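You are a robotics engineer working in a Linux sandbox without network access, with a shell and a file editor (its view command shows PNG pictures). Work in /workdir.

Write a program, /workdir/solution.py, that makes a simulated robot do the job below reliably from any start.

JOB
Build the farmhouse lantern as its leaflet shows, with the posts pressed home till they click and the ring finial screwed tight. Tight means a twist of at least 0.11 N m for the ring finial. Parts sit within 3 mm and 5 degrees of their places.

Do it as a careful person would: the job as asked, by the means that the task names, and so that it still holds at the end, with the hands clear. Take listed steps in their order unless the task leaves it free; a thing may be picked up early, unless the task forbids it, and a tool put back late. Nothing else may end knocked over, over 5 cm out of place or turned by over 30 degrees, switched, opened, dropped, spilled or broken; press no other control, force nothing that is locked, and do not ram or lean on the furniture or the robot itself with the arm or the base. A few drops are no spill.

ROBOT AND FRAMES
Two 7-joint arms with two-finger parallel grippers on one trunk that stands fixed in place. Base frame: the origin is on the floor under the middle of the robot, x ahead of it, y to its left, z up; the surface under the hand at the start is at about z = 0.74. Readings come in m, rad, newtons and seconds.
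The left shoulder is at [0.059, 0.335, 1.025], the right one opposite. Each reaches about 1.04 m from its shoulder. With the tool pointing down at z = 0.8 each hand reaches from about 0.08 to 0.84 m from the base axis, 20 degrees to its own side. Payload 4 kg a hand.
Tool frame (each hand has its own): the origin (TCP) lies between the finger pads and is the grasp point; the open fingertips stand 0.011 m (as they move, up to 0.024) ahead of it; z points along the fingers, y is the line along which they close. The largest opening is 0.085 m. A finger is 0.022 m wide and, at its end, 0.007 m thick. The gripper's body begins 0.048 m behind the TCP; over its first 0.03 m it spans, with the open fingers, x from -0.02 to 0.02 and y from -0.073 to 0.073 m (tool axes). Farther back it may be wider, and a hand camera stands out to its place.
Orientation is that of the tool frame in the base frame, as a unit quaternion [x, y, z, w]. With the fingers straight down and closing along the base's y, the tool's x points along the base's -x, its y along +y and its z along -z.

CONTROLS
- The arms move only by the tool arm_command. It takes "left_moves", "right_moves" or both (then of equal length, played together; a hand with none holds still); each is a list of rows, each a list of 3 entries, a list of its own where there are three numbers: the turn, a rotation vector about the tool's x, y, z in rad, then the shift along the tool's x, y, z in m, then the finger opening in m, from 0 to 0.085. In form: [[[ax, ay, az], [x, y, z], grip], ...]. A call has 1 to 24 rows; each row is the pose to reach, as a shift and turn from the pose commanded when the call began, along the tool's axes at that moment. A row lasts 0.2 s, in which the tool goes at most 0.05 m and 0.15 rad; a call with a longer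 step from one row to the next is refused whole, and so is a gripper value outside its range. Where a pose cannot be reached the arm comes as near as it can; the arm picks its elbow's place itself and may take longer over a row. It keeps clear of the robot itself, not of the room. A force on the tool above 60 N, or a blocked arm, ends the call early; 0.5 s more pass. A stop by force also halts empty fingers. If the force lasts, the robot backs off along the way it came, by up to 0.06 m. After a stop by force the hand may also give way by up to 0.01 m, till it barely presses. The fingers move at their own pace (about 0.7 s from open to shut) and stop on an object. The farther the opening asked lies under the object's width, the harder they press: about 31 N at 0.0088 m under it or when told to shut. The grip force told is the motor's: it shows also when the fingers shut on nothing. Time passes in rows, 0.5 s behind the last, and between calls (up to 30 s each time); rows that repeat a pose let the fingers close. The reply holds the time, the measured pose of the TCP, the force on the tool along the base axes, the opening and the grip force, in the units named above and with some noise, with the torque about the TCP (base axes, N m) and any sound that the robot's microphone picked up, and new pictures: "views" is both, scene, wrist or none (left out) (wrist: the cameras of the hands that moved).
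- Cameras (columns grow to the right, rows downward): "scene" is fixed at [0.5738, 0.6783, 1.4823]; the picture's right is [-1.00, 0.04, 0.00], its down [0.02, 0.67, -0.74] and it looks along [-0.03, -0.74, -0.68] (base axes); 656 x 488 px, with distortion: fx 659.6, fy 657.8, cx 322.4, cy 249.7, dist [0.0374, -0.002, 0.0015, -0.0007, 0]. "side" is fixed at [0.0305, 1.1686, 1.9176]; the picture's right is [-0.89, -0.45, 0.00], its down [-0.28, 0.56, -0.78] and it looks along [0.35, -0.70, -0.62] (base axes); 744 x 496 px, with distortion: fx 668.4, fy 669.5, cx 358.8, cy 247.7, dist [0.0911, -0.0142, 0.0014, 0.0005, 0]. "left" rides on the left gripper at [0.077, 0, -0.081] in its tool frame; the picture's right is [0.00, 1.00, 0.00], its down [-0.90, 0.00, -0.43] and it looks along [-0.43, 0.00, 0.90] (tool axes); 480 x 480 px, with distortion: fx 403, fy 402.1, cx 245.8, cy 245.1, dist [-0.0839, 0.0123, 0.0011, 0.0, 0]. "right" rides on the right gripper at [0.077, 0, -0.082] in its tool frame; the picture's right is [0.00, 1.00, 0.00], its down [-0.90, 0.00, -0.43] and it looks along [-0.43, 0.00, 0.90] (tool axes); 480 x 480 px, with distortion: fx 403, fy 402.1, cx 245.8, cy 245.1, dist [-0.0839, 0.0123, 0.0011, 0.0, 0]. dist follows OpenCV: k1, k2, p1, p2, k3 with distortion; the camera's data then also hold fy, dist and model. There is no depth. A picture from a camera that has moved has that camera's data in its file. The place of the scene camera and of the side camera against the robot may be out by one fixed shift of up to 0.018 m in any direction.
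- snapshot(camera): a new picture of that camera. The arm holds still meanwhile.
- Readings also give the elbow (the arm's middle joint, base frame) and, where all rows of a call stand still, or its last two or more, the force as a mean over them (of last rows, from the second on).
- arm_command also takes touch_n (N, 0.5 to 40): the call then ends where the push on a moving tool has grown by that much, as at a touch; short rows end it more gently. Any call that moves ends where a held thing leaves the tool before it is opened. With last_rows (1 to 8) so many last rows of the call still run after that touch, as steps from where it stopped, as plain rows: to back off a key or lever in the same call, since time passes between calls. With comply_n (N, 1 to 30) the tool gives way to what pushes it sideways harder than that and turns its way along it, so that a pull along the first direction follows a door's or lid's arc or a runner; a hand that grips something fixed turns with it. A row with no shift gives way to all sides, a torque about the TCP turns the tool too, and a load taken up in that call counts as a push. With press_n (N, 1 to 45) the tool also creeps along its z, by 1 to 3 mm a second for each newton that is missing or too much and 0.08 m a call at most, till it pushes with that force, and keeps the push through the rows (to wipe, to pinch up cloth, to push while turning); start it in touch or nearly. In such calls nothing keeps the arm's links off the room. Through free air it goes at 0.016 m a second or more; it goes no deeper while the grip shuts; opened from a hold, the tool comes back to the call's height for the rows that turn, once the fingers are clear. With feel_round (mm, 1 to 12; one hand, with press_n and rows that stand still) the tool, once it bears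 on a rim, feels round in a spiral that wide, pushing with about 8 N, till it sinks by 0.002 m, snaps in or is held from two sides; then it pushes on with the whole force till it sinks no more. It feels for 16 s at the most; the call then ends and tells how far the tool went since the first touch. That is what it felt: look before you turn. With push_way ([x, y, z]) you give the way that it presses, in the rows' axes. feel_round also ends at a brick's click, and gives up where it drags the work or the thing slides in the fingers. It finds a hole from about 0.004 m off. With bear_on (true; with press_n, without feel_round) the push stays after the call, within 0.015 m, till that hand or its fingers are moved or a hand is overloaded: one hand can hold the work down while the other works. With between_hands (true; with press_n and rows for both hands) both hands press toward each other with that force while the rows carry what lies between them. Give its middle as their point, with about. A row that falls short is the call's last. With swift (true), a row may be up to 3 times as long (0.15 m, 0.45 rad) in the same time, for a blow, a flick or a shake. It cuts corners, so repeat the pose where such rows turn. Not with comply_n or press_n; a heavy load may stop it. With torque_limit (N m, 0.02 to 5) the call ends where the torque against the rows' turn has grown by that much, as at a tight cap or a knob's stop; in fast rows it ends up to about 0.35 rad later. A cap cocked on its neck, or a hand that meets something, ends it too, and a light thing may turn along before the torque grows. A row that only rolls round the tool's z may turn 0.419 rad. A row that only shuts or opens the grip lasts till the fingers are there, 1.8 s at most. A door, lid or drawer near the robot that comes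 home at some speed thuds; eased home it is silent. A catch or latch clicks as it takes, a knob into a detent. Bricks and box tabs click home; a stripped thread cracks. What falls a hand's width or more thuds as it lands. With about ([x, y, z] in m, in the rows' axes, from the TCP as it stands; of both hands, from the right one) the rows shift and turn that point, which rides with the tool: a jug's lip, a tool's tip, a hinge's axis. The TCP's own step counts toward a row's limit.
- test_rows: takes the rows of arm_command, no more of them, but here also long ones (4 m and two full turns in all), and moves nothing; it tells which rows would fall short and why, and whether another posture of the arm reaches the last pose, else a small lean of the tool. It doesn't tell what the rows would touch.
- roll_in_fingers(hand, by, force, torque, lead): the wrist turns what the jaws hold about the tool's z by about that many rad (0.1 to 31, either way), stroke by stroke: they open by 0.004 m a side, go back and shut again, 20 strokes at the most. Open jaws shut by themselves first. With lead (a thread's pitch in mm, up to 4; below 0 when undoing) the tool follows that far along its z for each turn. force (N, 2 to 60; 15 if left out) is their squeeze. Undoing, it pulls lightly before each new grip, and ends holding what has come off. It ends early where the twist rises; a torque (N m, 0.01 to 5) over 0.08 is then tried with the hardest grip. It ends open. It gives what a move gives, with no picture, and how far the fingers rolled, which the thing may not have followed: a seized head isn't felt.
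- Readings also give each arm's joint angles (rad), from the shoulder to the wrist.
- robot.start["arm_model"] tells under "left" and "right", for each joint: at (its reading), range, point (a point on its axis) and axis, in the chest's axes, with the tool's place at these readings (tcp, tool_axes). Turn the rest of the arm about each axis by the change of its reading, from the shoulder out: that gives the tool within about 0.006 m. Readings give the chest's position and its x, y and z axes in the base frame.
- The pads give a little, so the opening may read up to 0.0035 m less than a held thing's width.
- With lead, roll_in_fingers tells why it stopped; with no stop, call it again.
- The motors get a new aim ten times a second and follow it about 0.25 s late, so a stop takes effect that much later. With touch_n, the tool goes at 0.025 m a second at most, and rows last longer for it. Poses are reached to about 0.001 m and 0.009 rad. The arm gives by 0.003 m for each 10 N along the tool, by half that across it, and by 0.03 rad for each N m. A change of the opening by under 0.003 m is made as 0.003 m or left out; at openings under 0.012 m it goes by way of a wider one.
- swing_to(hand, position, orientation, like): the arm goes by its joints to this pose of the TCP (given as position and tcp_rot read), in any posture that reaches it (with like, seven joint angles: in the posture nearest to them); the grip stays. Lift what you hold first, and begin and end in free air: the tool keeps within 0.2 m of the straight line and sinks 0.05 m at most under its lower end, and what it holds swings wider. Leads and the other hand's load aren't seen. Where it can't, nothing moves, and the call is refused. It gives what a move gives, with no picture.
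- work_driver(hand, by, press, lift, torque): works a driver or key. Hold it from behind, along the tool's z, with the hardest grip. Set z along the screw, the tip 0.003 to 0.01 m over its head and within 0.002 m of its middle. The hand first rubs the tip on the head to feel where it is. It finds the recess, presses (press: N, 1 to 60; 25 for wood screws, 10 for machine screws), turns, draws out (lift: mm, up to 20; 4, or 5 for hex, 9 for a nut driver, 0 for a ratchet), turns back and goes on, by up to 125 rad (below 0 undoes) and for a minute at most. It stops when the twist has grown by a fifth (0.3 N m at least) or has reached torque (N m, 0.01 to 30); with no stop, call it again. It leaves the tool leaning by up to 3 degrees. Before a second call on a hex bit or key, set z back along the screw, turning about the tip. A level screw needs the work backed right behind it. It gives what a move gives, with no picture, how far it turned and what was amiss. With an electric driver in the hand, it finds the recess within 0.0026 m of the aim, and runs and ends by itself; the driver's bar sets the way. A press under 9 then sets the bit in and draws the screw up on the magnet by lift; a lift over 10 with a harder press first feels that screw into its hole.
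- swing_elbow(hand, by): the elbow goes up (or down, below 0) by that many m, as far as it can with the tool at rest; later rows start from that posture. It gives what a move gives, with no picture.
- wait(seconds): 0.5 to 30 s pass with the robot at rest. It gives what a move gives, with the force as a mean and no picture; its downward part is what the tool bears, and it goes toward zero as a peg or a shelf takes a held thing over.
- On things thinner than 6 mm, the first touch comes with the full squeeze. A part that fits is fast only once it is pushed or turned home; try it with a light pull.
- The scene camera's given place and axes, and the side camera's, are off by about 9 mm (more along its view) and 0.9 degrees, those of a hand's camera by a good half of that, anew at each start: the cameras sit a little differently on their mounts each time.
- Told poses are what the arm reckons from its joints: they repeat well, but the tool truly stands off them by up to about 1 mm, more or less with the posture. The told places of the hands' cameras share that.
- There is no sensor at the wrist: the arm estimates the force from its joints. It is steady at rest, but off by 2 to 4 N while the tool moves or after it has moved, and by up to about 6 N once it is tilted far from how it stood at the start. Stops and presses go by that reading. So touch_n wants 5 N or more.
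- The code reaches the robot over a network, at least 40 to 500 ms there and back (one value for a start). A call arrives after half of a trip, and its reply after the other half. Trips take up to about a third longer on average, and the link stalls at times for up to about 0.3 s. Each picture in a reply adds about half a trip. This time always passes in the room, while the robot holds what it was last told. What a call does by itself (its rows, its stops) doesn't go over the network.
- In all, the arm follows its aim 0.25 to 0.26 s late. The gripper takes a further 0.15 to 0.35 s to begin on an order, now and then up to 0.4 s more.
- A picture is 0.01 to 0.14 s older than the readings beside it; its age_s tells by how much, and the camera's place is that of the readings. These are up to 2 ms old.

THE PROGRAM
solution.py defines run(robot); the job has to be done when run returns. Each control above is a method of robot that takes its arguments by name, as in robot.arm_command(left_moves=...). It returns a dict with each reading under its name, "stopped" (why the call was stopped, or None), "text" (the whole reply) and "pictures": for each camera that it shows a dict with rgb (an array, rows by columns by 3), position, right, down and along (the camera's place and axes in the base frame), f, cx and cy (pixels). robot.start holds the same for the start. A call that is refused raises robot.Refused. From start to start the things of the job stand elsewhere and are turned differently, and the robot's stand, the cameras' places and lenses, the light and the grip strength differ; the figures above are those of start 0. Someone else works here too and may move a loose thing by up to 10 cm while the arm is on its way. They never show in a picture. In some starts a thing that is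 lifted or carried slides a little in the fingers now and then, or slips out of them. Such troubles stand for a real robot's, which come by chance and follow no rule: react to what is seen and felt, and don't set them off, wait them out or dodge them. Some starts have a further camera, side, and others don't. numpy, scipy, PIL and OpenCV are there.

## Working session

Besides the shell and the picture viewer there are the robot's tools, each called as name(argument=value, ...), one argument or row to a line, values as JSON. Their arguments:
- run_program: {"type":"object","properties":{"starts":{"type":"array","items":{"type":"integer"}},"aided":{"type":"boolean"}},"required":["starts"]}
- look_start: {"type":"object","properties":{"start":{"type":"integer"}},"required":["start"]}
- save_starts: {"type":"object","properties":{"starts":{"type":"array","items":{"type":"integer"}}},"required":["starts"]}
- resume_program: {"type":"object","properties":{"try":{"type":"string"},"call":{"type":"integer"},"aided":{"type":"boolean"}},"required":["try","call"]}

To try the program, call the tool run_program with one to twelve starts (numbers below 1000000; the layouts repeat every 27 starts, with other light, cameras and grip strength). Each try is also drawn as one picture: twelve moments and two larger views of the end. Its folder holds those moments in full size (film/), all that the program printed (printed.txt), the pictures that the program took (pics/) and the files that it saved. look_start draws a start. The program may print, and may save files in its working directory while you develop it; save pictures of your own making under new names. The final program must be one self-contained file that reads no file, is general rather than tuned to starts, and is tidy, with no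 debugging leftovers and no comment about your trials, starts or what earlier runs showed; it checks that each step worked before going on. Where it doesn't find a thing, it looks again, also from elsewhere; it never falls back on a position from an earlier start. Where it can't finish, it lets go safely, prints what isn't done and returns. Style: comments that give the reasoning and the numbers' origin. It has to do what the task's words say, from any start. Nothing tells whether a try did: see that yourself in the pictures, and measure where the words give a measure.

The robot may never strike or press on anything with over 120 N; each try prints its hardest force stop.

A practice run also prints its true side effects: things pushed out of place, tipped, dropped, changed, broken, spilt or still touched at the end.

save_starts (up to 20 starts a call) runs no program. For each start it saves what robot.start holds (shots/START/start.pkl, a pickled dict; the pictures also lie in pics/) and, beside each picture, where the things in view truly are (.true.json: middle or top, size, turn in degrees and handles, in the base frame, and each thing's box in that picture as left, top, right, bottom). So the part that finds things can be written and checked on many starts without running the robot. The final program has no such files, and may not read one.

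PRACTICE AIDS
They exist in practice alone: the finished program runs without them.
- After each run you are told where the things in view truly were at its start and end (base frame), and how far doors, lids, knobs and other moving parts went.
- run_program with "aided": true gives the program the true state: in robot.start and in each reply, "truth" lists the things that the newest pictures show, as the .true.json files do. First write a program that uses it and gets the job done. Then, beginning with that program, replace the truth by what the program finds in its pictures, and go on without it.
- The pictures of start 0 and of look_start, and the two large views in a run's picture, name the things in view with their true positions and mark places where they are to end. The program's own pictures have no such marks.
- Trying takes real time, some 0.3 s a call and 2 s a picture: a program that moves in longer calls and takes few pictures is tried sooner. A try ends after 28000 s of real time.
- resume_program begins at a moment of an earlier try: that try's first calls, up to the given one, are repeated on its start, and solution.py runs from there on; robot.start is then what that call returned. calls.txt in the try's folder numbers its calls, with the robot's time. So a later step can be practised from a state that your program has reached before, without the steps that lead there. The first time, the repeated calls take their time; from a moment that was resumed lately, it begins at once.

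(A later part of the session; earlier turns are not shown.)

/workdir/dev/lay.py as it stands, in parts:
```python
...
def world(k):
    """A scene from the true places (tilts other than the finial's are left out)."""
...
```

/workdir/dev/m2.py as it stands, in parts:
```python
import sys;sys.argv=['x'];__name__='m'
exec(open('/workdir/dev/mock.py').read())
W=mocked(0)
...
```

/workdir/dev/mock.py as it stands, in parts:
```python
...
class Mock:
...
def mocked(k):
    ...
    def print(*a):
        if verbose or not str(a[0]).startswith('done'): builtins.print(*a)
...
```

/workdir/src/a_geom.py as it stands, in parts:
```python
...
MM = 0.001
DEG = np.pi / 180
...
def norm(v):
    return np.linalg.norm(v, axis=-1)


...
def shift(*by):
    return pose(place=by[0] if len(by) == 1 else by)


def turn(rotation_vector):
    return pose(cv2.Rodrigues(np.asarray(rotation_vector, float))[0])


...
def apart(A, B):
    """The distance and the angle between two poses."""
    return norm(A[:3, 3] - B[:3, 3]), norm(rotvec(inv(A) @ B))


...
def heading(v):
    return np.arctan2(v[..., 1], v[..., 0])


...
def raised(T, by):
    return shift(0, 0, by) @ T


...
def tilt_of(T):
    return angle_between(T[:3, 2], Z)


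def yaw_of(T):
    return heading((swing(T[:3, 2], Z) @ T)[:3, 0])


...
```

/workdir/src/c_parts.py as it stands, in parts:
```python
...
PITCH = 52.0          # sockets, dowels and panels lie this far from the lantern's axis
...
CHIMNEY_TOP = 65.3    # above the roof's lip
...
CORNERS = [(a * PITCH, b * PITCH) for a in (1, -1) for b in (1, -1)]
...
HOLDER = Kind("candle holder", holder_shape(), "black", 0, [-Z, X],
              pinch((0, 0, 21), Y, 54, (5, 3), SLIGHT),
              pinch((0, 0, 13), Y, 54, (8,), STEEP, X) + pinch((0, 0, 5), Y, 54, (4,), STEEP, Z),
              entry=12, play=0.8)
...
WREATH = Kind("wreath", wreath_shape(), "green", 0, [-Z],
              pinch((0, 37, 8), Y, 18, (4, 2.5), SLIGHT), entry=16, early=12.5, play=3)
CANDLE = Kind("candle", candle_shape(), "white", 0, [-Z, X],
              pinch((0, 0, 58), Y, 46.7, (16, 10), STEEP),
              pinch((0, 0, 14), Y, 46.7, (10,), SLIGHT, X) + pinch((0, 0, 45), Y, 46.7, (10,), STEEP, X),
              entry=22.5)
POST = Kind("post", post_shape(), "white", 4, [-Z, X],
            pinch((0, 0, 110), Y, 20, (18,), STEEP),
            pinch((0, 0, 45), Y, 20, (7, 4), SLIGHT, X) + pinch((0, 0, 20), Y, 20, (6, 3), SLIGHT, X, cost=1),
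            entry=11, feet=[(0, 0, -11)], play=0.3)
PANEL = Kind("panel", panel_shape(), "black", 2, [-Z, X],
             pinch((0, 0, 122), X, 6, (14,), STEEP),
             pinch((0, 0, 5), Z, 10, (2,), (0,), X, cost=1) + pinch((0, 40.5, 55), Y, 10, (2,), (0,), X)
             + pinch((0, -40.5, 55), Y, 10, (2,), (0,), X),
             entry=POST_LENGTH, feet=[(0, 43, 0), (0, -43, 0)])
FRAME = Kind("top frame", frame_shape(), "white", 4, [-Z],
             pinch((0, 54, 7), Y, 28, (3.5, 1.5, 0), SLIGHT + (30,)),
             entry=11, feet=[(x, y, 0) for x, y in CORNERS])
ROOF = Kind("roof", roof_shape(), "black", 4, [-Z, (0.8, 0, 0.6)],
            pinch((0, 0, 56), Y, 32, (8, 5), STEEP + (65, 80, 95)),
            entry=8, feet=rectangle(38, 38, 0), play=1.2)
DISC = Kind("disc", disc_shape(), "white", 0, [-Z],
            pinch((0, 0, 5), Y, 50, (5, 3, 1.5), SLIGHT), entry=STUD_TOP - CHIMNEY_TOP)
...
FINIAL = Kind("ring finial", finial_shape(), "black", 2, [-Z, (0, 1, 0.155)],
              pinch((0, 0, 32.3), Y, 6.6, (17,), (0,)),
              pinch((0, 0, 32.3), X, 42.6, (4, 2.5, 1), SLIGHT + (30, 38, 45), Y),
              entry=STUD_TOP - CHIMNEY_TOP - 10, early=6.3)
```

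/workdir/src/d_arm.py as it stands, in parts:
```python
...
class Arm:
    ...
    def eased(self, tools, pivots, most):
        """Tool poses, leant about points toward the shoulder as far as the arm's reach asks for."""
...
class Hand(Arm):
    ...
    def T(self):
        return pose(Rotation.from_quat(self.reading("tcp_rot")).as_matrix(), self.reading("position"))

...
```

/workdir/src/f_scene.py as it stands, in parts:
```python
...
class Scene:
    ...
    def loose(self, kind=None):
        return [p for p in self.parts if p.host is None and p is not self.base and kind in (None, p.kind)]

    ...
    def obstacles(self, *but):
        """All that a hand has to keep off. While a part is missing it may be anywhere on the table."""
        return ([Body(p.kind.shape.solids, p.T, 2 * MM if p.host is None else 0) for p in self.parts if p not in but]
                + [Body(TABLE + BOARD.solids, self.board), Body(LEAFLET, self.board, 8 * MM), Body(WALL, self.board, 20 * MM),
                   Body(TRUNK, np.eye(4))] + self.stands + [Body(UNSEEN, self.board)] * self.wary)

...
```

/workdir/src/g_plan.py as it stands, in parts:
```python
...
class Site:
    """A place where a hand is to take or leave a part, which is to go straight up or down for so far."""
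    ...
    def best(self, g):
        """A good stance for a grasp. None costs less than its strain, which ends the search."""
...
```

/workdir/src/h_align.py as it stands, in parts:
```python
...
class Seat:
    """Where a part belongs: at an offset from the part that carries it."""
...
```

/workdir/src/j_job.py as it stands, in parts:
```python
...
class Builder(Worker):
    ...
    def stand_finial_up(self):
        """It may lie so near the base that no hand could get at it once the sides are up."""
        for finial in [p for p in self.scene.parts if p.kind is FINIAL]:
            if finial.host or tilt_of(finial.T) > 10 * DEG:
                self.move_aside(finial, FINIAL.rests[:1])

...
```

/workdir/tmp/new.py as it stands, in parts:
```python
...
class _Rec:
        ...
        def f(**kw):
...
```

```bash
cd /workdir; cat src/j_job.py; cat dev/mock.py dev/wrap.py
```

```text
# ------------------------------------------------------------------------------------------
# The leaflet's steps
# ------------------------------------------------------------------------------------------

class Unfinished(Exception):
    """A step has failed too often."""


class Builder(Worker):
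    TRIES = 8

    def __init__(self, robot):
        super().__init__(robot)
        self.seat = None          # the seat that is being filled
        self.hand = self.right    # the hand that set the last part in

    # -- trying again --

    def persist(self, what, step, *arguments, tries=TRIES):
        """Do a step; after a mishap put things in order and try again."""
        for attempt in range(tries):
            try:
                if attempt:
                    self.recover(attempt)
                result = step(*arguments)
                print(f"done: {what}")
                return result
            except Mishap as mishap:
                print(f"{what}: {mishap}")
        raise Unfinished(what)

    def recover(self, attempt):
        """Find out how things stand now."""
        scene = self.scene
        for hand in self.hands:
            if hand.load and hand.opening < hand.load.width - 4.5 * MM:
                self.strike(hand.load)
        scene.wary = scene.base is None or bool(scene.missing())
        for hand in self.hands:
            self.get_clear(hand)
        if self.seat is None:
            return
        views = self.find_lantern()
        if self.seat.kind in scene.missing():
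            part = Part(self.seat.kind, self.seat.T)
            scene.parts.append(part)
            if not self.gauge_free(part, self.seat, views):
                scene.parts.remove(part)
        self.search(scene.last_seen)
        for hand in self.hands:
            if hand.load and attempt % 3 == 0:
                self.move_aside(hand.load, self.rests_on_board(hand.load.kind))

    @staticmethod
    def rests_on_board(kind):
        """Posts and panels stand only in their racks."""
        return kind.rests[1:] if kind in (POST, PANEL) else kind.rests

    def leave_off(self):
        """Put down what is held, and take both hands out of the way."""
        for hand in self.hands:
            try:
                if hand.load:
                    self.move_aside(hand.load, self.rests_on_board(hand.load.kind))
            except Mishap as mishap:
                print(f"putting down: {mishap}")
        for hand in self.hands:
            try:
                if hand.load:
                    hand.glide(raised(hand.T, -0.3), step=4 * MM, touch_n=TOUCH)
                    self.let_go(hand, hand.opening + 12 * MM)
                self.park(hand)
            except Mishap as mishap:
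                print(f"parking: {mishap}")

    # -- parts that are set in --

    def candidates(self, seat):
        """The loose parts for a seat. One that lies on the base is in the way of the others."""
        parts = self.scene.loose(seat.kind)
        if not parts:
            raise Mishap(f"no {seat.kind.name} is to be seen")
        return [p for p in parts if np.abs(apply(inv(self.scene.base.T), p.middle)[:2]).max() < 68 * MM] or parts

    def fetch(self, seat):
        """Get a part into a hand, in a grip in which it can be set in."""
        scene, kind = self.scene, seat.kind
        goal, straight = raised(seat.T, kind.early), kind.entry - kind.early + 3 * MM
        for _ in range(3):
            for hand in self.hands:
                plan = hand.load and held_plan(scene, hand, [goal], straight)
                if plan:
                    return plan
                if hand.load:
                    self.move_aside(hand.load, self.rests_on_board(hand.load.kind))
            parts = self.candidates(seat)
            plan = best_plan(scene, self.hands, parts, kind.grasps, [goal], straight)
            if plan:
                self.approach(plan)
                self.watch(plan, seat, [plan.take.back, plan.take.up, plan.leave.up, plan.leave.back])
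                self.take(plan)
                return plan
            plans = handover_plans(scene, self.hands, parts[0], goal, straight)
            if plans:
                self.hand_over(*plans, seat)
            else:
                self.move_aside(parts[0], self.rests_on_board(kind))
        raise Mishap(f"no hand can set the {kind.name} in")

    def bring(self, seat):
        """Fetch a part and set it into its seat, with the other hand looking on."""
        plan = self.fetch(seat)
        self.hand = plan.hand
        self.travel(plan.hand, plan.leave.up.tools[-1], plan.leave.up.joints)
        if plan.take is None or np.abs(plan.hand.other.joints - plan.hand.other.parked).max() < 0.1:
            self.watch(plan, seat, [plan.leave.up, plan.leave.back])
        self.insert(plan.part, seat)
        return plan

    def install(self, seat):
        part = next((p for p in self.scene.loose(seat.kind) if seat.holds(p.T)), None)
        if part is None:
            plan = self.bring(seat)
            part = plan.part
            self.let_go(plan.hand, plan.leave.opening)
            if not self.gauge_free(part, seat, [plan.hand.look(), plan.hand.other.look()]):
                self.lose(part, f"the {part.kind.name} isn't at its seat")
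            if not seat.holds(part.T):
                raise Mishap(f"the {part.kind.name} doesn't sit right")
        self.count_in(part, seat)
        return part

    def fit_part(self, what, kind, anchor, offset):
        self.seat = Seat(kind, anchor, offset)
        return self.persist(what, self.install, self.seat)

    def centre_wreath(self, wreath):
        """The wreath lands anywhere in its play, which is as wide as the job allows. If it lies
        far to one side, push it in with the side of the shut fingers."""
        base = self.scene.base
        seat = Seat(WREATH, base, np.eye(4))
        for _ in range(3):
            off = (wreath.T - base.T)[:3, 3] * [1, 1, 0]
            if norm(off) < 1.6 * MM:
                return
            # The wreath's radius and half a finger's width, with the fingertips 3 mm over the base.
            there = base.T[:3, 3] + unit(off) * (45 + 11) * MM + (3 * MM + fingertip(0)) * Z
            away = unit(off) * (norm(off) + 4 * MM)
            turns = np.array([(side, skew) for side in (0, 180) for skew in (0, 10, -10)])
            tools = [tool_pose(there + away, heading(off) + (side + skew) * DEG, 0.0) for side, skew in turns]
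            hand = self.reach_in(tools, np.abs(turns[:, 1]) / 10, 0.0, self.hand)
            start = hand.aim
            hand.glide(shift(-away) @ start, step=1 * MM, touch_n=TOUCH)
            hand.glide(start, step=4 * MM)
            self.get_clear(hand)
            hand.grip(WIDE_OPEN)
            self.gauge_free(wreath, seat, [hand.look(), hand.other.look()])
            self.count_in(wreath, seat)

    def press_home(self, post, clicks):
        """A post slides in the fingers before its catch takes, so push on its top with the
        fingertips, astride the dowel. The hand leans a little, so that a known edge of the
        tips bears, and that edge goes over the post's axis; more lean makes the wrist give."""
        if self.line.clicks > clicks:
            return
        top, opening = apply(post.T, (POST_LENGTH + 4) * MM * Z), 12 * MM
        turns = np.array([(yaw, lean) for yaw in range(-90, 91, 15) for lean in (3, 6, 9, 12, 16)])
        tools = [tool_pose(top, yaw * DEG, lean * DEG) @ shift(9.5 * MM, 0, -fingertip(opening)) for yaw, lean in turns]
        hand = self.reach_in(tools, (turns[:, 1] / 6) ** 2, opening, self.hand)
        above = hand.aim
        touched = hand.glide(raised(above, -8 * MM), step=1 * MM, touch_n=TOUCH)
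        for force in (26, 38):
            # The catch takes at about 16 N. The post has 2 mm to go; a hand that went further has slid off.
            if touched and self.line.clicks == clicks and hand.T[2, 3] > above[2, 3] - 9 * MM:
                hand.press(force, rows=8)
        hand.glide(raised(hand.T, 45 * MM), step=10 * MM)
        if self.line.clicks == clicks:
            raise Mishap("the post doesn't click")

    # -- the finial --

    def stand_finial_up(self):
        """It may lie so near the base that no hand could get at it once the sides are up."""
        for finial in [p for p in self.scene.parts if p.kind is FINIAL]:
            if finial.host or tilt_of(finial.T) > 10 * DEG:
                self.move_aside(finial, FINIAL.rests[:1])

    ROLL = 140 * DEG   # how far the wrist is rolled either way; its ends are at 175 degrees

    def start_thread(self, seat):
        """Set the finial on the stud and give it three quarters of a turn before letting go."""
        plan = self.bring(seat)
        hand, finial = plan.hand, plan.part
        hand.roll(-self.ROLL - hand.rolled, 12 * DEG)
        hand.press(6)
        hand.roll(2 * self.ROLL, 12 * DEG, press_n=6, torque_limit=0.35)
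        self.align(finial, seat)
        if norm(seat.error(finial.T)[:2, 3]) > 1.5 * MM or self.height(finial, seat) > FINIAL.entry:
            raise Mishap("the finial has missed the stud")
        finial.pass_to(self.scene.base)
        hand.load = None
        return finial

    def regrip(self, finial, seat):
        """Let go of the ring, roll the wrist back, look where the ring stands, and take it again."""
        hand, grasp = self.hand, FINIAL.grasps[0]
        before = self.scene.base.T
        if apart(hand.T, finial.T @ grasp.T)[0] < 10 * MM:
            hand.grip(60 * MM)   # the ring is 43 mm across
            hand.roll(self.ROLL - np.pi - hand.rolled, 18 * DEG)
        else:
            tools = [finial.T @ spin @ grasp.T for spin in FINIAL.spins]
            tools = [hand.eased(tool, tool[:3, 3], 4 * DEG) for tool in tools for hand in self.hands]
            hand = self.hand = self.reach_in(tools, np.zeros(len(tools)), 60 * MM, hand)
            self.park(hand.other)
        expected = Seat(FINIAL, seat.anchor, seat.offset @ upright(self.height(finial, seat) * Z, yaw_of(inv(seat.T) @ finial.T)))
        if not self.gauge_free(finial, expected, [hand.look(), hand.other.look()]) or tilt_of(finial.T) > 8 * DEG:
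            self.lose(finial, "the finial has come off the stud")
        tool = upright(finial.T[:3, 3], yaw_of(finial.T)) @ grasp.T
        tool = min((tool, tool @ turn(Z * np.pi)), key=lambda T: apart(T, hand.T)[1])
        hand.glide(hand.eased(tool, tool[:3, 3], 4 * DEG), step=4 * MM, turn_step=0.14)
        hand.grip(0.0)
        if not 4 * MM < hand.opening < 10 * MM:
            raise Mishap("the fingers didn't shut on the ring")
        return abs(yaw_of(inv(before) @ self.scene.base.T))

    def screw_on(self, seat):
        """Half a turn at a time. The lantern stands loose and would turn along at 0.2 N m, so the
        hand bears down with 25 N, which holds it to about 0.7 N m. The torque reading wanders by
        0.1 N m either way, so a stop at 0.35 N m means well over the 0.11 N m asked for; the
        thread bears 0.8 N m and more. Tight is a second such stop, with the foot on the disc."""
        finial = (self.scene.fitted(FINIAL) or [self.start_thread(seat)])[0]
        stops = 0
        for _ in range(20):
            self.regrip(finial, seat)
            hand = self.hand
            hand.press(25)
            start = hand.rolled
            angle, step = (24 * DEG, 2 * DEG) if stops else (min(np.pi, self.ROLL + 15 * DEG - start), 7.5 * DEG)
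            stopped = hand.roll(angle, step, press_n=25, torque_limit=0.35)
            if not stopped:
                hand.press(4)
            turned = hand.rolled - start
            finial.local = finial.local @ upright(-turned / (2 * np.pi) * MM * Z, -turned)
            stops = stops + 1 if stopped else 0
            if stops == 2:
                break
        hand.grip(30 * MM)
        self.get_clear(hand)
        if stops < 2 or not self.gauge_free(finial, seat, [hand.look(), hand.other.look()]) or self.height(finial, seat) > 1.5 * MM:
            raise Mishap("the finial isn't tight")

    def build(self):
        self.persist("finding the parts", self.survey)
        base = self.scene.base
        holder = self.fit_part("candle holder", HOLDER, base, shift(-12 * MM * Z))
        wreath = self.fit_part("wreath", WREATH, holder, shift(12 * MM * Z))
        self.persist("centring the wreath", self.centre_wreath, wreath)
        self.fit_part("candle", CANDLE, holder, shift(4 * MM * Z))
        try:
            self.persist("standing the finial up", self.stand_finial_up, tries=3)
        except Unfinished:
            print("The finial stays where it is for now.")
        # Far ones first, so that no hand has to reach over what stands already.
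        for number, (x, y) in enumerate(CORNERS, 1):
            clicks = self.line.clicks
            post = self.fit_part(f"post {number}", POST, base, shift(x * MM, y * MM, 0))
            self.persist(f"pressing post {number} home", self.press_home, post, clicks)
        for number, side in enumerate((0, -90, 90, 180), 1):
            self.fit_part(f"panel {number}", PANEL, base, turn(side * DEG * Z) @ shift(PITCH * MM * X))
        frame = self.fit_part("top frame", FRAME, base, shift(POST_LENGTH * MM * Z))
        roof = self.fit_part("roof", ROOF, frame, shift(4 * MM * Z))
        self.fit_part("disc", DISC, roof, shift(CHIMNEY_TOP * MM * Z))
        self.seat = Seat(FINIAL, roof, shift((CHIMNEY_TOP + 10) * MM * Z))
        self.persist("ring finial", self.screw_on, self.seat)


def run(robot):
    builder = Builder(robot)
    try:
        builder.build()
        print("The lantern is built.")
    except Unfinished as step:
        print(f"Not done: {step}, and the steps after it.")
    builder.leave_off()
exec(open('/workdir/dev/lay.py').read())
import copy,traceback
class Mock:
    """Kinematics only."""
    class Refused(Exception): pass
    def __init__(s):
        s.start=START;s.state={k:v for k,v in START.items() if k!='pictures'};s.t=0;s.swings=0;s.width={}
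    def bind(s,W): s.W=W;s.H={h.name:h for h in W.hands};s.cmd={n:h.T for n,h in s.H.items()}
    def put(s,n,T,q):
        s.cmd[n]=T;s.state=dict(s.state);s.state.update({n+'_position':T[:3,3].copy(),n+'_tcp_rot':Rotation.from_matrix(T[:3,:3]).as_quat(),n+'_joint angles':q,'text':'','stopped':None})
    def swing_to(s,hand,position,orientation,like):
        s.t+=2+2*np.abs(np.array(like)-s.H[hand].joints).max();s.swings+=1
        s.put(hand,pose(Rotation.from_quat(orientation).as_matrix(),position),np.array(like));return s.state
    def arm_command(s,**kw):
        n='left' if 'left_moves' in kw else 'right';rows=kw[n+'_moves'];h=s.H[n];q=h.joints;T0=T=s.cmd[n];s.t+=0.6+0.2*len(rows)
        for r,p,g in rows:
            N=T0@from_six(np.r_[r,p]);d,a=apart(T,N);T=N
            if d>0.05 or a>(0.419 if norm(np.array(r)[:2])<1e-3 else 0.15): print('   ROW TOO LONG',d,a,[f.name for f in traceback.extract_stack()[-5:-1]])
            f=h.following(T,q)
            if f is None: s.short=getattr(s,'short',0)+1;s.where=[f.name for f in traceback.extract_stack()[-5:-1]]
            else: q=f
        s.put(n,T,q);s.state[n+'_opening']=max(g,s.width.get(n,0))
        if 'press_n' in kw: s.state['text']='heard: snap'
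        if 'touch_n' in kw and any(f.name=='press_home' for f in traceback.extract_stack()[-4:-2]): s.state['stopped']='asked'
        if 'torque_limit' in kw:
            s.strokes=getattr(s,'strokes',0)+1
            if s.strokes>12: s.state['stopped']='asked'
        return s.state
def mocked(k):
    M=Mock();W=Builder(M);M.bind(W);W.scene=world(k);W.survey=lambda:None;W.M=M
    W.check_on=lambda part,view:None
    old_close=W.close_on
    def close_on(plan,look):
        M.width[plan.hand.name]=plan.grasp.width;old_close(plan,lambda:None)
    W.close_on=close_on
    W.align=lambda *a,**k:None
    for h in W.hands:
        h.look=lambda:None
        h.swing_to(h.forward(h.parked)[1][0],h.parked)
    def sink(part,seat,aside):
        W.lower(part,seat,W.height(part,seat),part.kind.early,5*MM);return True
    old_let=W.let_go
    def let_go(hand,o): M.width.pop(hand.name,0);old_let(hand,o)
    def gauge_free(part,seat,views):
        T=part.kind.nearest(seat.T,part.T);part.local=inv(part.host.T)@T if part.host else T;return True
    def bare(view,count=3):
        class V:
            image=np.ones((480,480,3),np.float32)
            project=staticmethod(lambda p:np.full(p.shape[:-1]+(2,),100.)+500*(p[...,1:2]>W.scene.board[1,3]+0.03))
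            inside=staticmethod(lambda p:(p<480).all(-1))
        return Scene.bare_spots(W.scene,V)
    W.scene.bare_spots=bare
    W.sink=sink;W.gauge_free=gauge_free;W.let_go=let_go;W.search=lambda *a:None
    W.persist=lambda what,step,*a,tries=1:Builder.persist(W,what,step,*a,tries=1)
    return W
if __name__=='__main__':
    import builtins
    verbose=len(sys.argv)>2
    def print(*a):
        if verbose or not str(a[0]).startswith('done'): builtins.print(*a)
    D=[];_d=Gauge.doubt
    def dd(s,v): D.append(_d(s,v));return D[-1]
    Gauge.doubt=dd
    for k in eval(sys.argv[1]):
        W=mocked(k);t=time.time();old=W.viewpoint
        def vp(plan,seat,ways):
            t=time.time();r=old(plan,seat,ways)
            if verbose or r is None and len(ways)<4: print('   view',seat.kind.name,plan.hand.name,desc(plan.leave.back.tools[0]),'|',r and desc(r[0]),r and np.round(apply(r[0]@plan.hand.other.mount,[0,0,0])-seat.T[:3,3],2),round(time.time()-t,1),'doubts',np.round(np.percentile(D or [0],[0,50,100])*1000,2),len(D));D.clear()
            return r
        W.viewpoint=vp
        try: W.build()
        except Unfinished as e: print('UNFINISHED',e)
        print('layout',k,'t',round(W.M.t),'swings',W.M.swings,'short rows',getattr(W.M,'short',0),getattr(W.M,'where',''),'cpu',round(time.time()-t))


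# ---- development wrapper: records replies, logs inner results ----
import pickle as _pk, time as _tm, traceback as _tb, builtins as _bi
np.set_printoptions(precision=2, suppress=True, linewidth=200)
_LOG = []; _STATE = {'t': 0, 'n': 0, 'truth': {}, 'pic': 0}
def _six(T): s = to_six(T); return np.r_[s[:3] / DEG, s[3:] / MM]
_LINES = []
def print(*a):
    line = ' '.join([f"[{_STATE['n']} {_STATE['t']:.0f}s]"] + [str(x) for x in a]); _LINES.append(line)
    if _STATE.get('echo'): _bi.print(line)
_TRUE = {'base':'lantern base','candle holder':'candle holder','wreath':'boxwood candle ring','candle':'pillar candle','post':'corner post','panel':'cross panel','top frame':'top frame','roof':'lantern roof','disc':'roof disc','ring finial':'ring finial'}
def _vs(kind, T):
    L = _STATE['truth'].get(_TRUE[kind.name])
    if not L: return ''
    c = apply(T, kind.shape.middle); t = min(L, key=lambda t: norm(np.array(t['centre']) - c))
    return f"vs truth {np.round((c - t['centre']) * 1000, 1)} tilt {tilt_of(T) / DEG:.1f}/{t['tilt']}"
class _Rec:
    def __init__(s, robot):
        s._r = robot; s.start = robot.start; s.Refused = robot.Refused; s._keep('start', {}, robot.start)
    def _keep(s, name, kw, r):
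        _STATE['t'] = r.get('t', _STATE['t'])
        if 'truth' in r:
            t = r['truth']; t = t['things'] if isinstance(t, dict) else t; seen = {}
            for k in t: seen.setdefault(k['name'], []).append(k)
            _STATE['truth'] = seen
        c = dict(r)
        c['pictures'] = {n: {**p, 'rgb': None} for n, p in (r.get('pictures') or {}).items()}
        _LOG.append((name, kw, c))
    def __getattr__(s, name):
        def f(**kw):
            _STATE['n'] += 1
            try: r = getattr(s._r, name)(**kw)
            except s.Refused as e:
                _LOG.append((name, kw, str(e))); raise
            s._keep(name, kw, r)
            odd = [l for l in r['text'].split('\n') if l.startswith('heard') or 'reach' in l]
            if r.get('stopped') or odd:
                h = kw.get('hand') or ('left' if 'left_moves' in kw else 'right')
                print('    ', name, h, (r.get('stopped') or '')[:50], odd or '', 'F', r.get(h + '_force'))
            return r
        return f
def _after(cls, name, say):
    old = getattr(cls, name)
    def new(self, *a, **k):
        t = _tm.process_time(); r = old(self, *a, **k); m = say(self, r, _tm.process_time() - t, *a, **k)
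        if m: print('    ', name, m)
        return r
    setattr(cls, name, new)
def _desc(T): return f"lean {angle_between(T[:3,2],-Z)/DEG:.0f} cam {heading(T[:3,0])/DEG:.0f} at {T[:3,3]}"
_after(Scene, 'calibrate', lambda s, r, t, v: f"{r:.2f} {_vs(BASE, s.base.T)} yaw {yaw_of(s.base.T)/DEG:.2f}")
_after(Scene, 'seek', lambda s, r, t, kind, *a, **k: f"{kind.name} {len(r)} {t:.1f}s " + '; '.join(_vs(kind, T) for T in r))
_after(Scene, 'refine', lambda s, r, t, kind, T, v, but=(), spread=None: spread and f"{kind.name} edges {r[1]:.2f} colour {np.round(verdict(s.scans(v, kind, *but), kind.shape, r[0]), 2)} moved {_six(inv(T) @ r[0])} {_vs(kind, r[0])}")
_after(Gauge, 'measure', lambda s, r, t, v, re: f"{s.part.kind.name} agree {s.agreement:.2f} lantern {s.lantern:.2f} own {_six(s.chains[s.part][-2 if s.part.host else -1].T)} base {_six(inv(s.scene.base.T) @ s.base.T)} {t:.1f}s")
def _feet(p, seat):
    G = p.kind.nearest(seat.T, p.T); d = (apply(p.T, p.kind.feet) - apply(G, p.kind.feet)) * 1000
    return f"feet {d[np.argmax(norm(d[:, :2]))]} turn {rotvec(inv(G) @ p.T) / DEG}"
_after(Worker, 'align', lambda s, r, t, p, seat, **k: _feet(p, seat) + ' ' + _vs(p.kind, p.T))
_after(Worker, 'sink', lambda s, r, t, p, seat, a: f"{r} " + _feet(p, seat))
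_after(Gauge, 'slides', lambda s, r, t, v: r and f"{_six(r[0] @ inv(s.part.local))} {t:.1f}s")
_after(Worker, 'viewpoint', lambda s, r, t, plan, *a: f"{plan.hand.other.name} {_desc(r[0]) if r else None} {t:.1f}s")
_after(Worker, 'approach', lambda s, r, t, plan: f"{plan.hand.name} take {_desc(plan.take.back.tools[0])} | leave {_desc(plan.leave.back.tools[0])}")
_after(Worker, 'take', lambda s, r, t, plan: f"width {plan.part.width * 1000:.1f} in hand {_six(plan.part.local @ plan.grasp.T)}")
_after(Hand, 'swing_to', lambda s, r, t, T, q: (np.abs(s.joints - q).max() > 0.25 or apart(s.T, T)[0] > 0.003) and f"{s.name} posture off {s.joints - q} pose {_six(inv(T) @ s.T)}")
_run = run
def run(robot):
    try: _run(_Rec(robot))
    except Exception: _LINES.append(_tb.format_exc()); _bi.print(_tb.format_exc()[-200:])
    finally:
        if not _STATE.get('offline'):
            _pk.dump(_LOG, open('log.pkl', 'wb')); open('log.txt', 'w').write('\n'.join(_LINES) + '\n')
            _bi.print('mishaps', sum('     ' not in l and 'done:' not in l for l in _LINES), '|', _LINES[-1][:100])
```

```bash
cd /workdir; sed -i "s/for f in traceback.extract_stack()\[-4:-2\]/for f in traceback.extract_stack()[-5:-4]/" dev/mock.py; export OMP_NUM_THREADS=1; time python3 dev/mock.py "[0]" v 2>&1 | tail -60; cat dev/lay.py
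```

```text
done: finding the parts
   view candle holder right lean 0 camyaw 30 | lean 10 camyaw 15 [-0.24  0.49  0.43] 0.1 doubts [0.08 0.09 0.1 ] 4
   view candle holder right lean 0 camyaw 30 | lean 10 camyaw 15 [-0.24  0.49  0.43] 0.1 doubts [0.08 0.09 0.1 ] 4
done: candle holder
   view wreath right lean 0 camyaw -0 | lean 55 camyaw -60 [-0.09  0.15  0.32] 0.2 doubts [0.74 0.81 1.42] 9
done: wreath
done: centring the wreath
   view candle right lean 14 camyaw 30 | lean 55 camyaw -60 [-0.09  0.15  0.33] 0.2 doubts [0.2  0.21 0.24] 6
done: candle
done: standing the finial up
   view post left lean 14 camyaw -0 | lean 75 camyaw 20 [-0.19 -0.07  0.18] 0.2 doubts [0.14 0.14 0.16] 8
done: post 1
done: pressing post 1 home
   view post left lean 30 camyaw -0 | lean 75 camyaw 40 [-0.16 -0.13  0.18] 0.2 doubts [0.2  0.2  0.21] 5
done: post 2
done: pressing post 2 home
   view post left lean 0 camyaw -0 | lean 75 camyaw 60 [-0.1  -0.18  0.18] 0.4 doubts [0.11 0.13 0.16] 9
done: post 3
done: pressing post 3 home
   view post left lean 14 camyaw -0 | lean 75 camyaw 40 [-0.12 -0.1   0.13] 0.4 doubts [0.12 0.13 0.15] 8
done: post 4
done: pressing post 4 home
   view panel right lean 30 camyaw 90 | lean 10 camyaw 15 [-0.29  0.49  0.42] 0.1 doubts [5.51 5.51 5.51] 1
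   view panel right lean 30 camyaw 90 | lean 75 camyaw -40 [-0.16  0.13  0.31] 1.1 doubts [0.2  0.24 5.51] 18
done: panel 1
   view panel left lean 30 camyaw 0 | lean 55 camyaw 80 [-0.03 -0.17  0.44] 0.4 doubts [0.26 0.28 0.31] 6
done: panel 2
   view panel left lean 14 camyaw -0 | lean 75 camyaw 60 [-0.1  -0.18  0.31] 1.0 doubts [0.22 0.26 0.41] 16
done: panel 3
   view panel left lean 22 camyaw -90 | lean 75 camyaw 60 [-0.1  -0.18  0.31] 1.4 doubts [0.24 0.32 0.71] 20
done: panel 4
   view top frame right lean 14 camyaw -0 | lean 75 camyaw -60 [-0.1   0.18  0.19] 1.4 doubts [0.22 0.28 0.32] 22
done: top frame
   view roof right lean 7 camyaw -0 | lean 75 camyaw -60 [-0.1   0.18  0.19] 0.4 doubts [0.08 0.08 0.09] 5
done: roof
   view disc left lean 14 camyaw -30 | lean 75 camyaw 60 [-0.1  -0.18  0.2 ] 0.9 doubts [0.17 0.18 0.21] 13
done: disc
   view ring finial right lean 0 camyaw -0 | lean 95 camyaw 120 [-0.13  0.22  0.11] 0.9 doubts [0.21 0.26 0.34] 13
done: ring finial
layout 0 t 860 swings 79 short rows 5 ['approach', 'grip', 'play', 'call'] cpu 22
exec(open('/workdir/dev/h.py').read())
LAY=pickle.load(open('/workdir/dev/layouts.pkl','rb'))
KINDS={k.name:k for k in (BASE,HOLDER,WREATH,CANDLE,POST,PANEL,FRAME,ROOF,DISC,FINIAL)}
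def world(k):
    """A scene from the true places (tilts other than the finial's are left out)."""
    L=LAY[k];sc=Scene(0.74);sc.wary=False
    B=np.array(L['roof disc'][0]['centre'])+[0.105,-0.118,0];sc.board=shift(B[0]+0.02,B[1],0.749)
    sc.base=Part(BASE,shift(B[0],B[1],0.773));sc.parts.append(sc.base)
    for kind,n in KIT:
        for i in range(n):
            t=L[TRUE[kind.name]][min(i,len(L[TRUE[kind.name]])-1)]
            if kind is POST: T=shift(B[0]-0.085+0.065*i,B[1]+0.19,0.765)
            elif kind is PANEL: T=shift(B[0]-0.085+0.065*i,B[1]+0.32,0.749)
            else:
                rest=kind.rests[1] if t['tilt']>60 else np.eye(4)
                T=upright(t['centre'],t['yaw']*DEG)@rest@shift(-kind.shape.middle)
                if t['tilt']>60 or t['tilt']<1: T=sc.resting(kind,T)
            sc.parts.append(Part(kind,T))
            if kind in STANDS: sc.stands.append(Body(STANDS[kind],T))
    return sc
def desc(T):
    return f"lean {angle_between(T[:3,2],-Z)/DEG:.0f} camyaw {heading(T[:3,0])/DEG:.0f}"
START=pickle.load(open('/workdir/shots/0/start.pkl','rb'))
real	0m22.493s
user	0m22.423s
sys	0m0.052s
```

```bash
cd /workdir; export OMP_NUM_THREADS=1; (python3 dev/mock.py "range(0,27,2)" > tmp/m0.txt 2>&1 &) ; python3 dev/mock.py "range(1,27,2)" > tmp/m1.txt 2>&1; sleep 30; cat tmp/m0.txt tmp/m1.txt
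```

```text
ring finial: no hand can set the ring finial in
UNFINISHED ring finial
layout 1 t 660 swings 72 short rows 3 ['approach', 'grip', 'play', 'call'] cpu 23
standing the finial up: the ring finial can't be put on a bare spot
The finial stays where it is for now.
layout 3 t 824 swings 76 short rows 0  cpu 23
standing the finial up: the ring finial can't be put on a bare spot
The finial stays where it is for now.
ring finial: no hand can set the ring finial in
UNFINISHED ring finial
layout 5 t 647 swings 74 short rows 3 ['approach', 'grip', 'play', 'call'] cpu 28
layout 7 t 869 swings 87 short rows 0  cpu 21
layout 9 t 866 swings 85 short rows 0  cpu 24
layout 11 t 838 swings 78 short rows 0  cpu 23
layout 13 t 844 swings 77 short rows 5 ['approach', 'grip', 'play', 'call'] cpu 23
layout 15 t 853 swings 77 short rows 5 ['approach', 'grip', 'play', 'call'] cpu 22
layout 17 t 875 swings 88 short rows 0  cpu 22
standing the finial up: the ring finial can't be put on a bare spot
The finial stays where it is for now.
layout 19 t 822 swings 75 short rows 0  cpu 26
layout 21 t 822 swings 76 short rows 0  cpu 23
standing the finial up: the ring finial can't be put on a bare spot
The finial stays where it is for now.
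layout 23 t 865 swings 83 short rows 5 ['approach', 'grip', 'play', 'call'] cpu 27
layout 25 t 892 swings 88 short rows 0  cpu 21
```

```bash
cd /workdir; sleep 20; cat tmp/m0.txt; python3 - <<'E'
exec(open('/workdir/dev/lay.py').read())
for k in range(27):
    sc=world(k);f=sc.loose(FINIAL)[0]
    print(k,np.round(sc.base.T[:2,3],3),'finial',np.round(f.middle-sc.base.T[:3,3],3),'tilt',round(tilt_of(f.T)/DEG),'axis',round(heading(f.T[:3,2])/DEG))
E
```

```text
layout 0 t 860 swings 79 short rows 5 ['approach', 'grip', 'play', 'call'] cpu 21
layout 2 t 873 swings 85 short rows 0  cpu 21
standing the finial up: the ring finial can't be put on a bare spot
The finial stays where it is for now.
layout 4 t 863 swings 81 short rows 5 ['approach', 'grip', 'play', 'call'] cpu 23
layout 6 t 833 swings 77 short rows 0  cpu 22
standing the finial up: the ring finial can't be put on a bare spot
The finial stays where it is for now.
ring finial: no hand can set the ring finial in
UNFINISHED ring finial
layout 8 t 683 swings 79 short rows 5 ['approach', 'grip', 'play', 'call'] cpu 28
layout 10 t 841 swings 78 short rows 0  cpu 23
standing the finial up: the ring finial can't be put on a bare spot
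The finial stays where it is for now.
ring finial: the ring finial can't be put on a bare spot
UNFINISHED ring finial
layout 12 t 564 swings 64 short rows 3 ['approach', 'grip', 'play', 'call'] cpu 23
layout 14 t 854 swings 78 short rows 5 ['approach', 'grip', 'play', 'call'] cpu 22
layout 16 t 777 swings 69 short rows 5 ['approach', 'grip', 'play', 'call'] cpu 20
standing the finial up: the ring finial can't be put on a bare spot
The finial stays where it is for now.
ring finial: no hand can set the ring finial in
UNFINISHED ring finial
layout 18 t 652 swings 76 short rows 0  cpu 41
ring finial: no hand can set the ring finial in
UNFINISHED ring finial
layout 20 t 680 swings 77 short rows 0  cpu 27
layout 22 t 854 swings 78 short rows 5 ['approach', 'grip', 'play', 'call'] cpu 23
standing the finial up: the ring finial can't be put on a bare spot
The finial stays where it is for now.
layout 24 t 815 swings 74 short rows 0  cpu 25
layout 26 t 862 swings 80 short rows 5 ['approach', 'grip', 'play', 'call'] cpu 22
0 [ 0.66  -0.065] finial [-0.001 -0.111 -0.017] tilt 99 axis 67
1 [ 0.66  -0.015] finial [-0.156 -0.122 -0.017] tilt 99 axis -50
2 [ 0.61  -0.115] finial [-0.014 -0.169 -0.017] tilt 99 axis 122
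3 [ 0.61  -0.015] finial [-0.038 -0.3   -0.017] tilt 99 axis -149
4 [ 0.66  -0.065] finial [-0.154 -0.182 -0.019] tilt 99 axis -102
5 [ 0.66  -0.015] finial [-0.157 -0.131 -0.019] tilt 99 axis -106
6 [ 0.61  -0.015] finial [-0.006 -0.32  -0.017] tilt 99 axis -141
7 [ 0.61  -0.165] finial [-0.078 -0.202 -0.017] tilt 99 axis -61
8 [ 0.66  -0.065] finial [-0.07  -0.114 -0.017] tilt 99 axis 72
9 [ 0.61  -0.015] finial [-0.123 -0.084 -0.017] tilt 99 axis -57
10 [ 0.61  -0.015] finial [ 0.    -0.102 -0.017] tilt 99 axis -93
11 [ 0.61  -0.015] finial [-0.147 -0.116 -0.017] tilt 99 axis 179
12 [ 0.66  -0.015] finial [-0.014  0.122 -0.017] tilt 99 axis -24
13 [ 0.66  -0.065] finial [-0.132 -0.124 -0.017] tilt 99 axis -56
14 [ 0.66  -0.065] finial [-0.078 -0.118 -0.017] tilt 99 axis -4
15 [ 0.66  -0.065] finial [-0.114 -0.064 -0.017] tilt 99 axis -21
16 [0.66  0.035] finial [-0.122  0.19   0.003] tilt 0 axis 0
17 [ 0.61  -0.115] finial [ 0.035 -0.28  -0.017] tilt 99 axis 67
18 [ 0.61  -0.065] finial [-0.143  0.192 -0.017] tilt 99 axis 94
19 [0.61  0.035] finial [-0.113 -0.066 -0.017] tilt 99 axis 14
20 [ 0.61  -0.065] finial [-0.114 -0.098 -0.017] tilt 99 axis 65
21 [ 0.61  -0.015] finial [-0.11  -0.118  0.003] tilt 0 axis 0
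22 [ 0.66  -0.065] finial [-0.068 -0.108 -0.017] tilt 99 axis -119
23 [ 0.66  -0.065] finial [-0.153 -0.07  -0.018] tilt 99 axis 71
24 [0.61  0.035] finial [-0.123 -0.069 -0.017] tilt 99 axis 28
25 [ 0.61  -0.115] finial [ 0.1   -0.26  -0.017] tilt 99 axis 67
26 [ 0.66  -0.065] finial [-0.064 -0.119 -0.017] tilt 99 axis 174
```

```bash
cd /workdir; cat > dev/m3.py <<'E'
src=open('/workdir/dev/mock.py').read().split("if __name__")[0]
exec(src)
def finished(W):
    sc=W.scene;base=sc.base
    def put(kind,off):
        p=sc.loose(kind)[0];p.host=base;p.local=off;return p
    put(HOLDER,shift(-12*MM*Z));put(WREATH,np.eye(4));put(CANDLE,shift(-8*MM*Z))
    return put
for k in eval(sys.argv[1]):
    W=mocked(k);sc=W.scene;put=finished(W)
    f=sc.loose(FINIAL)[0]
    try: W.stand_finial_up()
    except Mishap as e: print(k,e)
    for x,y in CORNERS: put(POST,shift(x*MM,y*MM,0))
    for side in (0,-90,90,180): put(PANEL,turn(side*DEG*Z)@shift(PITCH*MM*X))
    put(FRAME,shift(0,0,.13));roof=put(ROOF,shift(0,0,.134));put(DISC,shift(0,0,.134+CHIMNEY_TOP*MM))
    seat=Seat(FINIAL,roof,shift((CHIMNEY_TOP+10)*MM*Z))
    print(k,np.round(sc.base.T[:2,3],3),'finial',np.round(f.T[:3,3]-sc.base.T[:3,3],3),round(tilt_of(f.T)/DEG),round(yaw_of(f.T)/DEG))
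    for h in W.hands:
        a=Site(h,FINIAL,FINIAL.grasps,f.T,20*MM,sc.obstacles(f));b=Site(h,FINIAL,FINIAL.grasps,raised(seat.T,FINIAL.early),FINIAL.entry-FINIAL.early+3*MM,sc.obstacles(f))
        print('  ',h.name,np.round(a.strains,1).tolist(),[bool(a.best(g)) for g in range(2)],np.round(b.strains,1).tolist(),[bool(b.best(g)) for g in range(2)])
E
OMP_NUM_THREADS=1 python3 dev/m3.py "[0,1,20,5,16,12]"
```

```text
0 [ 0.66  -0.065] finial [ 0.1   -0.2   -0.024] 0 -90
   left [[inf, inf], [inf, inf]] [False, False] [[inf, inf], [inf, inf]] [False, False]
   right [[0.9, 1.0], [1.0, 0.9]] [True, True] [[5.9, 3.1], [3.1, 5.9]] [True, True]
1 [ 0.66  -0.015] finial [ 0.04  -0.24  -0.024] 0 -120
   left [[inf, inf], [inf, inf]] [False, False] [[inf, inf], [inf, inf]] [False, False]
   right [[0.1, 1.2], [1.2, 0.1]] [True, True] [[inf, inf], [inf, inf]] [False, False]
20 [ 0.61  -0.065] finial [ 0.06  -0.26  -0.024] 0 -120
   left [[inf, inf], [inf, inf]] [False, False] [[inf, inf], [inf, inf]] [False, False]
   right [[0.1, 1.0], [1.0, 0.1]] [True, True] [[3.0, 0.3], [0.3, 3.0]] [False, False]
5 the ring finial can't be put on a bare spot
5 [ 0.66  -0.015] finial [-0.15  -0.106 -0.015] 99 164
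   left [[inf, inf], [inf, inf]] [False, False] [[inf, inf], [inf, inf]] [False, False]
   right [[1.5, 1.3], [1.3, 1.5]] [False, False] [[inf, inf], [inf, inf]] [False, False]
16 [0.66  0.035] finial [-0.122  0.19  -0.024] 0 87
   left [[0.2, 0.5], [0.5, 0.2]] [True, True] [[9.5, 6.8], [6.8, 9.5]] [True, True]
   right [[7.0, 5.1], [5.1, 7.0]] [True, True] [[inf, inf], [inf, inf]] [False, False]
12 the ring finial can't be put on a bare spot
12 [ 0.66  -0.015] finial [-0.038  0.133 -0.013] 99 -114
   left [[inf, inf], [inf, inf]] [False, False] [[inf, inf], [inf, inf]] [False, False]
   right [[inf, inf], [inf, inf]] [False, False] [[inf, inf], [inf, inf]] [False, False]
```

```bash
cd /workdir; cat > tmp/r.py <<'E'
exec(open('/workdir/dev/mock.py').read().split("if __name__")[0])
W=mocked(0)
h=W.right;print(h.upper,h.fore,h.wrist,h.shoulder,h.reach)
import collections
print(collections.Counter(tuple(np.round(world(k).base.T[:2,3],3)) for k in range(27)))
for B in [(0.66,-0.015),(0.66,0.035),(0.66,-0.065),(0.61,-0.015),(0.61,0.035)]:
  for h in W.hands:
    out=[]
    for up in (0,0.0063,0.011):
        F=shift(B[0],B[1],0.773+0.134+0.0753+up);T=F@FINIAL.grasps[0].T
        E=h.eased(T,F[:3,3],20*DEG);w=T[:3,3]-T[:3,2]*h.wrist
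        out.append((round(apart(T,E)[1]/DEG,1),round(1000*(norm(w-h.shoulder)-h.upper-h.fore),1)))
    print(B,h.name,out)
E
OMP_NUM_THREADS=1 python3 tmp/r.py; ls runs; grep -l finial runs/*/printed.txt | head -20; ls old
```

```text
0.42075716274354735 0.31444396957168697 0.30950016155084636 [ 0.06  -0.33   1.025] 0.7282011323152343
Counter({(np.float64(0.66), np.float64(-0.065)): 9, (np.float64(0.61), np.float64(-0.015)): 6, (np.float64(0.66), np.float64(-0.015)): 3, (np.float64(0.61), np.float64(-0.115)): 3, (np.float64(0.61), np.float64(-0.065)): 2, (np.float64(0.61), np.float64(0.035)): 2, (np.float64(0.61), np.float64(-0.165)): 1, (np.float64(0.66), np.float64(0.035)): 1})
(0.66, -0.015) left [(np.float64(5.6), np.float64(21.6)), (np.float64(6.2), np.float64(24.2)), (np.float64(6.6), np.float64(26.1))]
(0.66, -0.015) right [(np.float64(3.1), np.float64(8.4)), (np.float64(3.6), np.float64(11.0)), (np.float64(4.0), np.float64(13.0))]
(0.66, 0.035) left [(np.float64(1.5), np.float64(0.1)), (np.float64(2.0), np.float64(2.8)), (np.float64(2.4), np.float64(4.8))]
(0.66, 0.035) right [(np.float64(7.4), np.float64(30.9)), (np.float64(7.9), np.float64(33.4)), (np.float64(8.3), np.float64(35.3))]
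(0.66, -0.065) left [(np.float64(10.3), np.float64(45.6)), (np.float64(10.8), np.float64(48.1)), (np.float64(11.2), np.float64(50.0))]
(0.66, -0.065) right [(np.float64(0.0), np.float64(-11.4)), (np.float64(0.0), np.float64(-8.7)), (np.float64(0.2), np.float64(-6.7))]
(0.61, -0.015) left [(np.float64(0.0), np.float64(-17.4)), (np.float64(0.0), np.float64(-14.7)), (np.float64(0.0), np.float64(-12.6))]
(0.61, -0.015) right [(np.float64(0.0), np.float64(-31.4)), (np.float64(0.0), np.float64(-28.6)), (np.float64(0.0), np.float64(-26.5))]
(0.61, 0.035) left [(np.float64(0.0), np.float64(-40.1)), (np.float64(0.0), np.float64(-37.3)), (np.float64(0.0), np.float64(-35.1))]
(0.61, 0.035) right [(np.float64(0.0), np.float64(-7.6)), (np.float64(0.5), np.float64(-4.9)), (np.float64(0.9), np.float64(-2.9))]
003_start0
004_start0
005_start0
006_start21
007_start21
008_start21
009_start21
010_start21
011_start21
012_start21
013_start21
014_start21
015_start21
016_start100
016_start101
016_start102
016_start103
017_start0
017_start21
018_start21
019_start21
020_start0
020_start104
020_start105
020_start21
runs/005_start0/printed.txt
runs/017_start0/printed.txt
runs/017_start21/printed.txt
a_geom.py
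b_view.py
exp16.py
src_020
```

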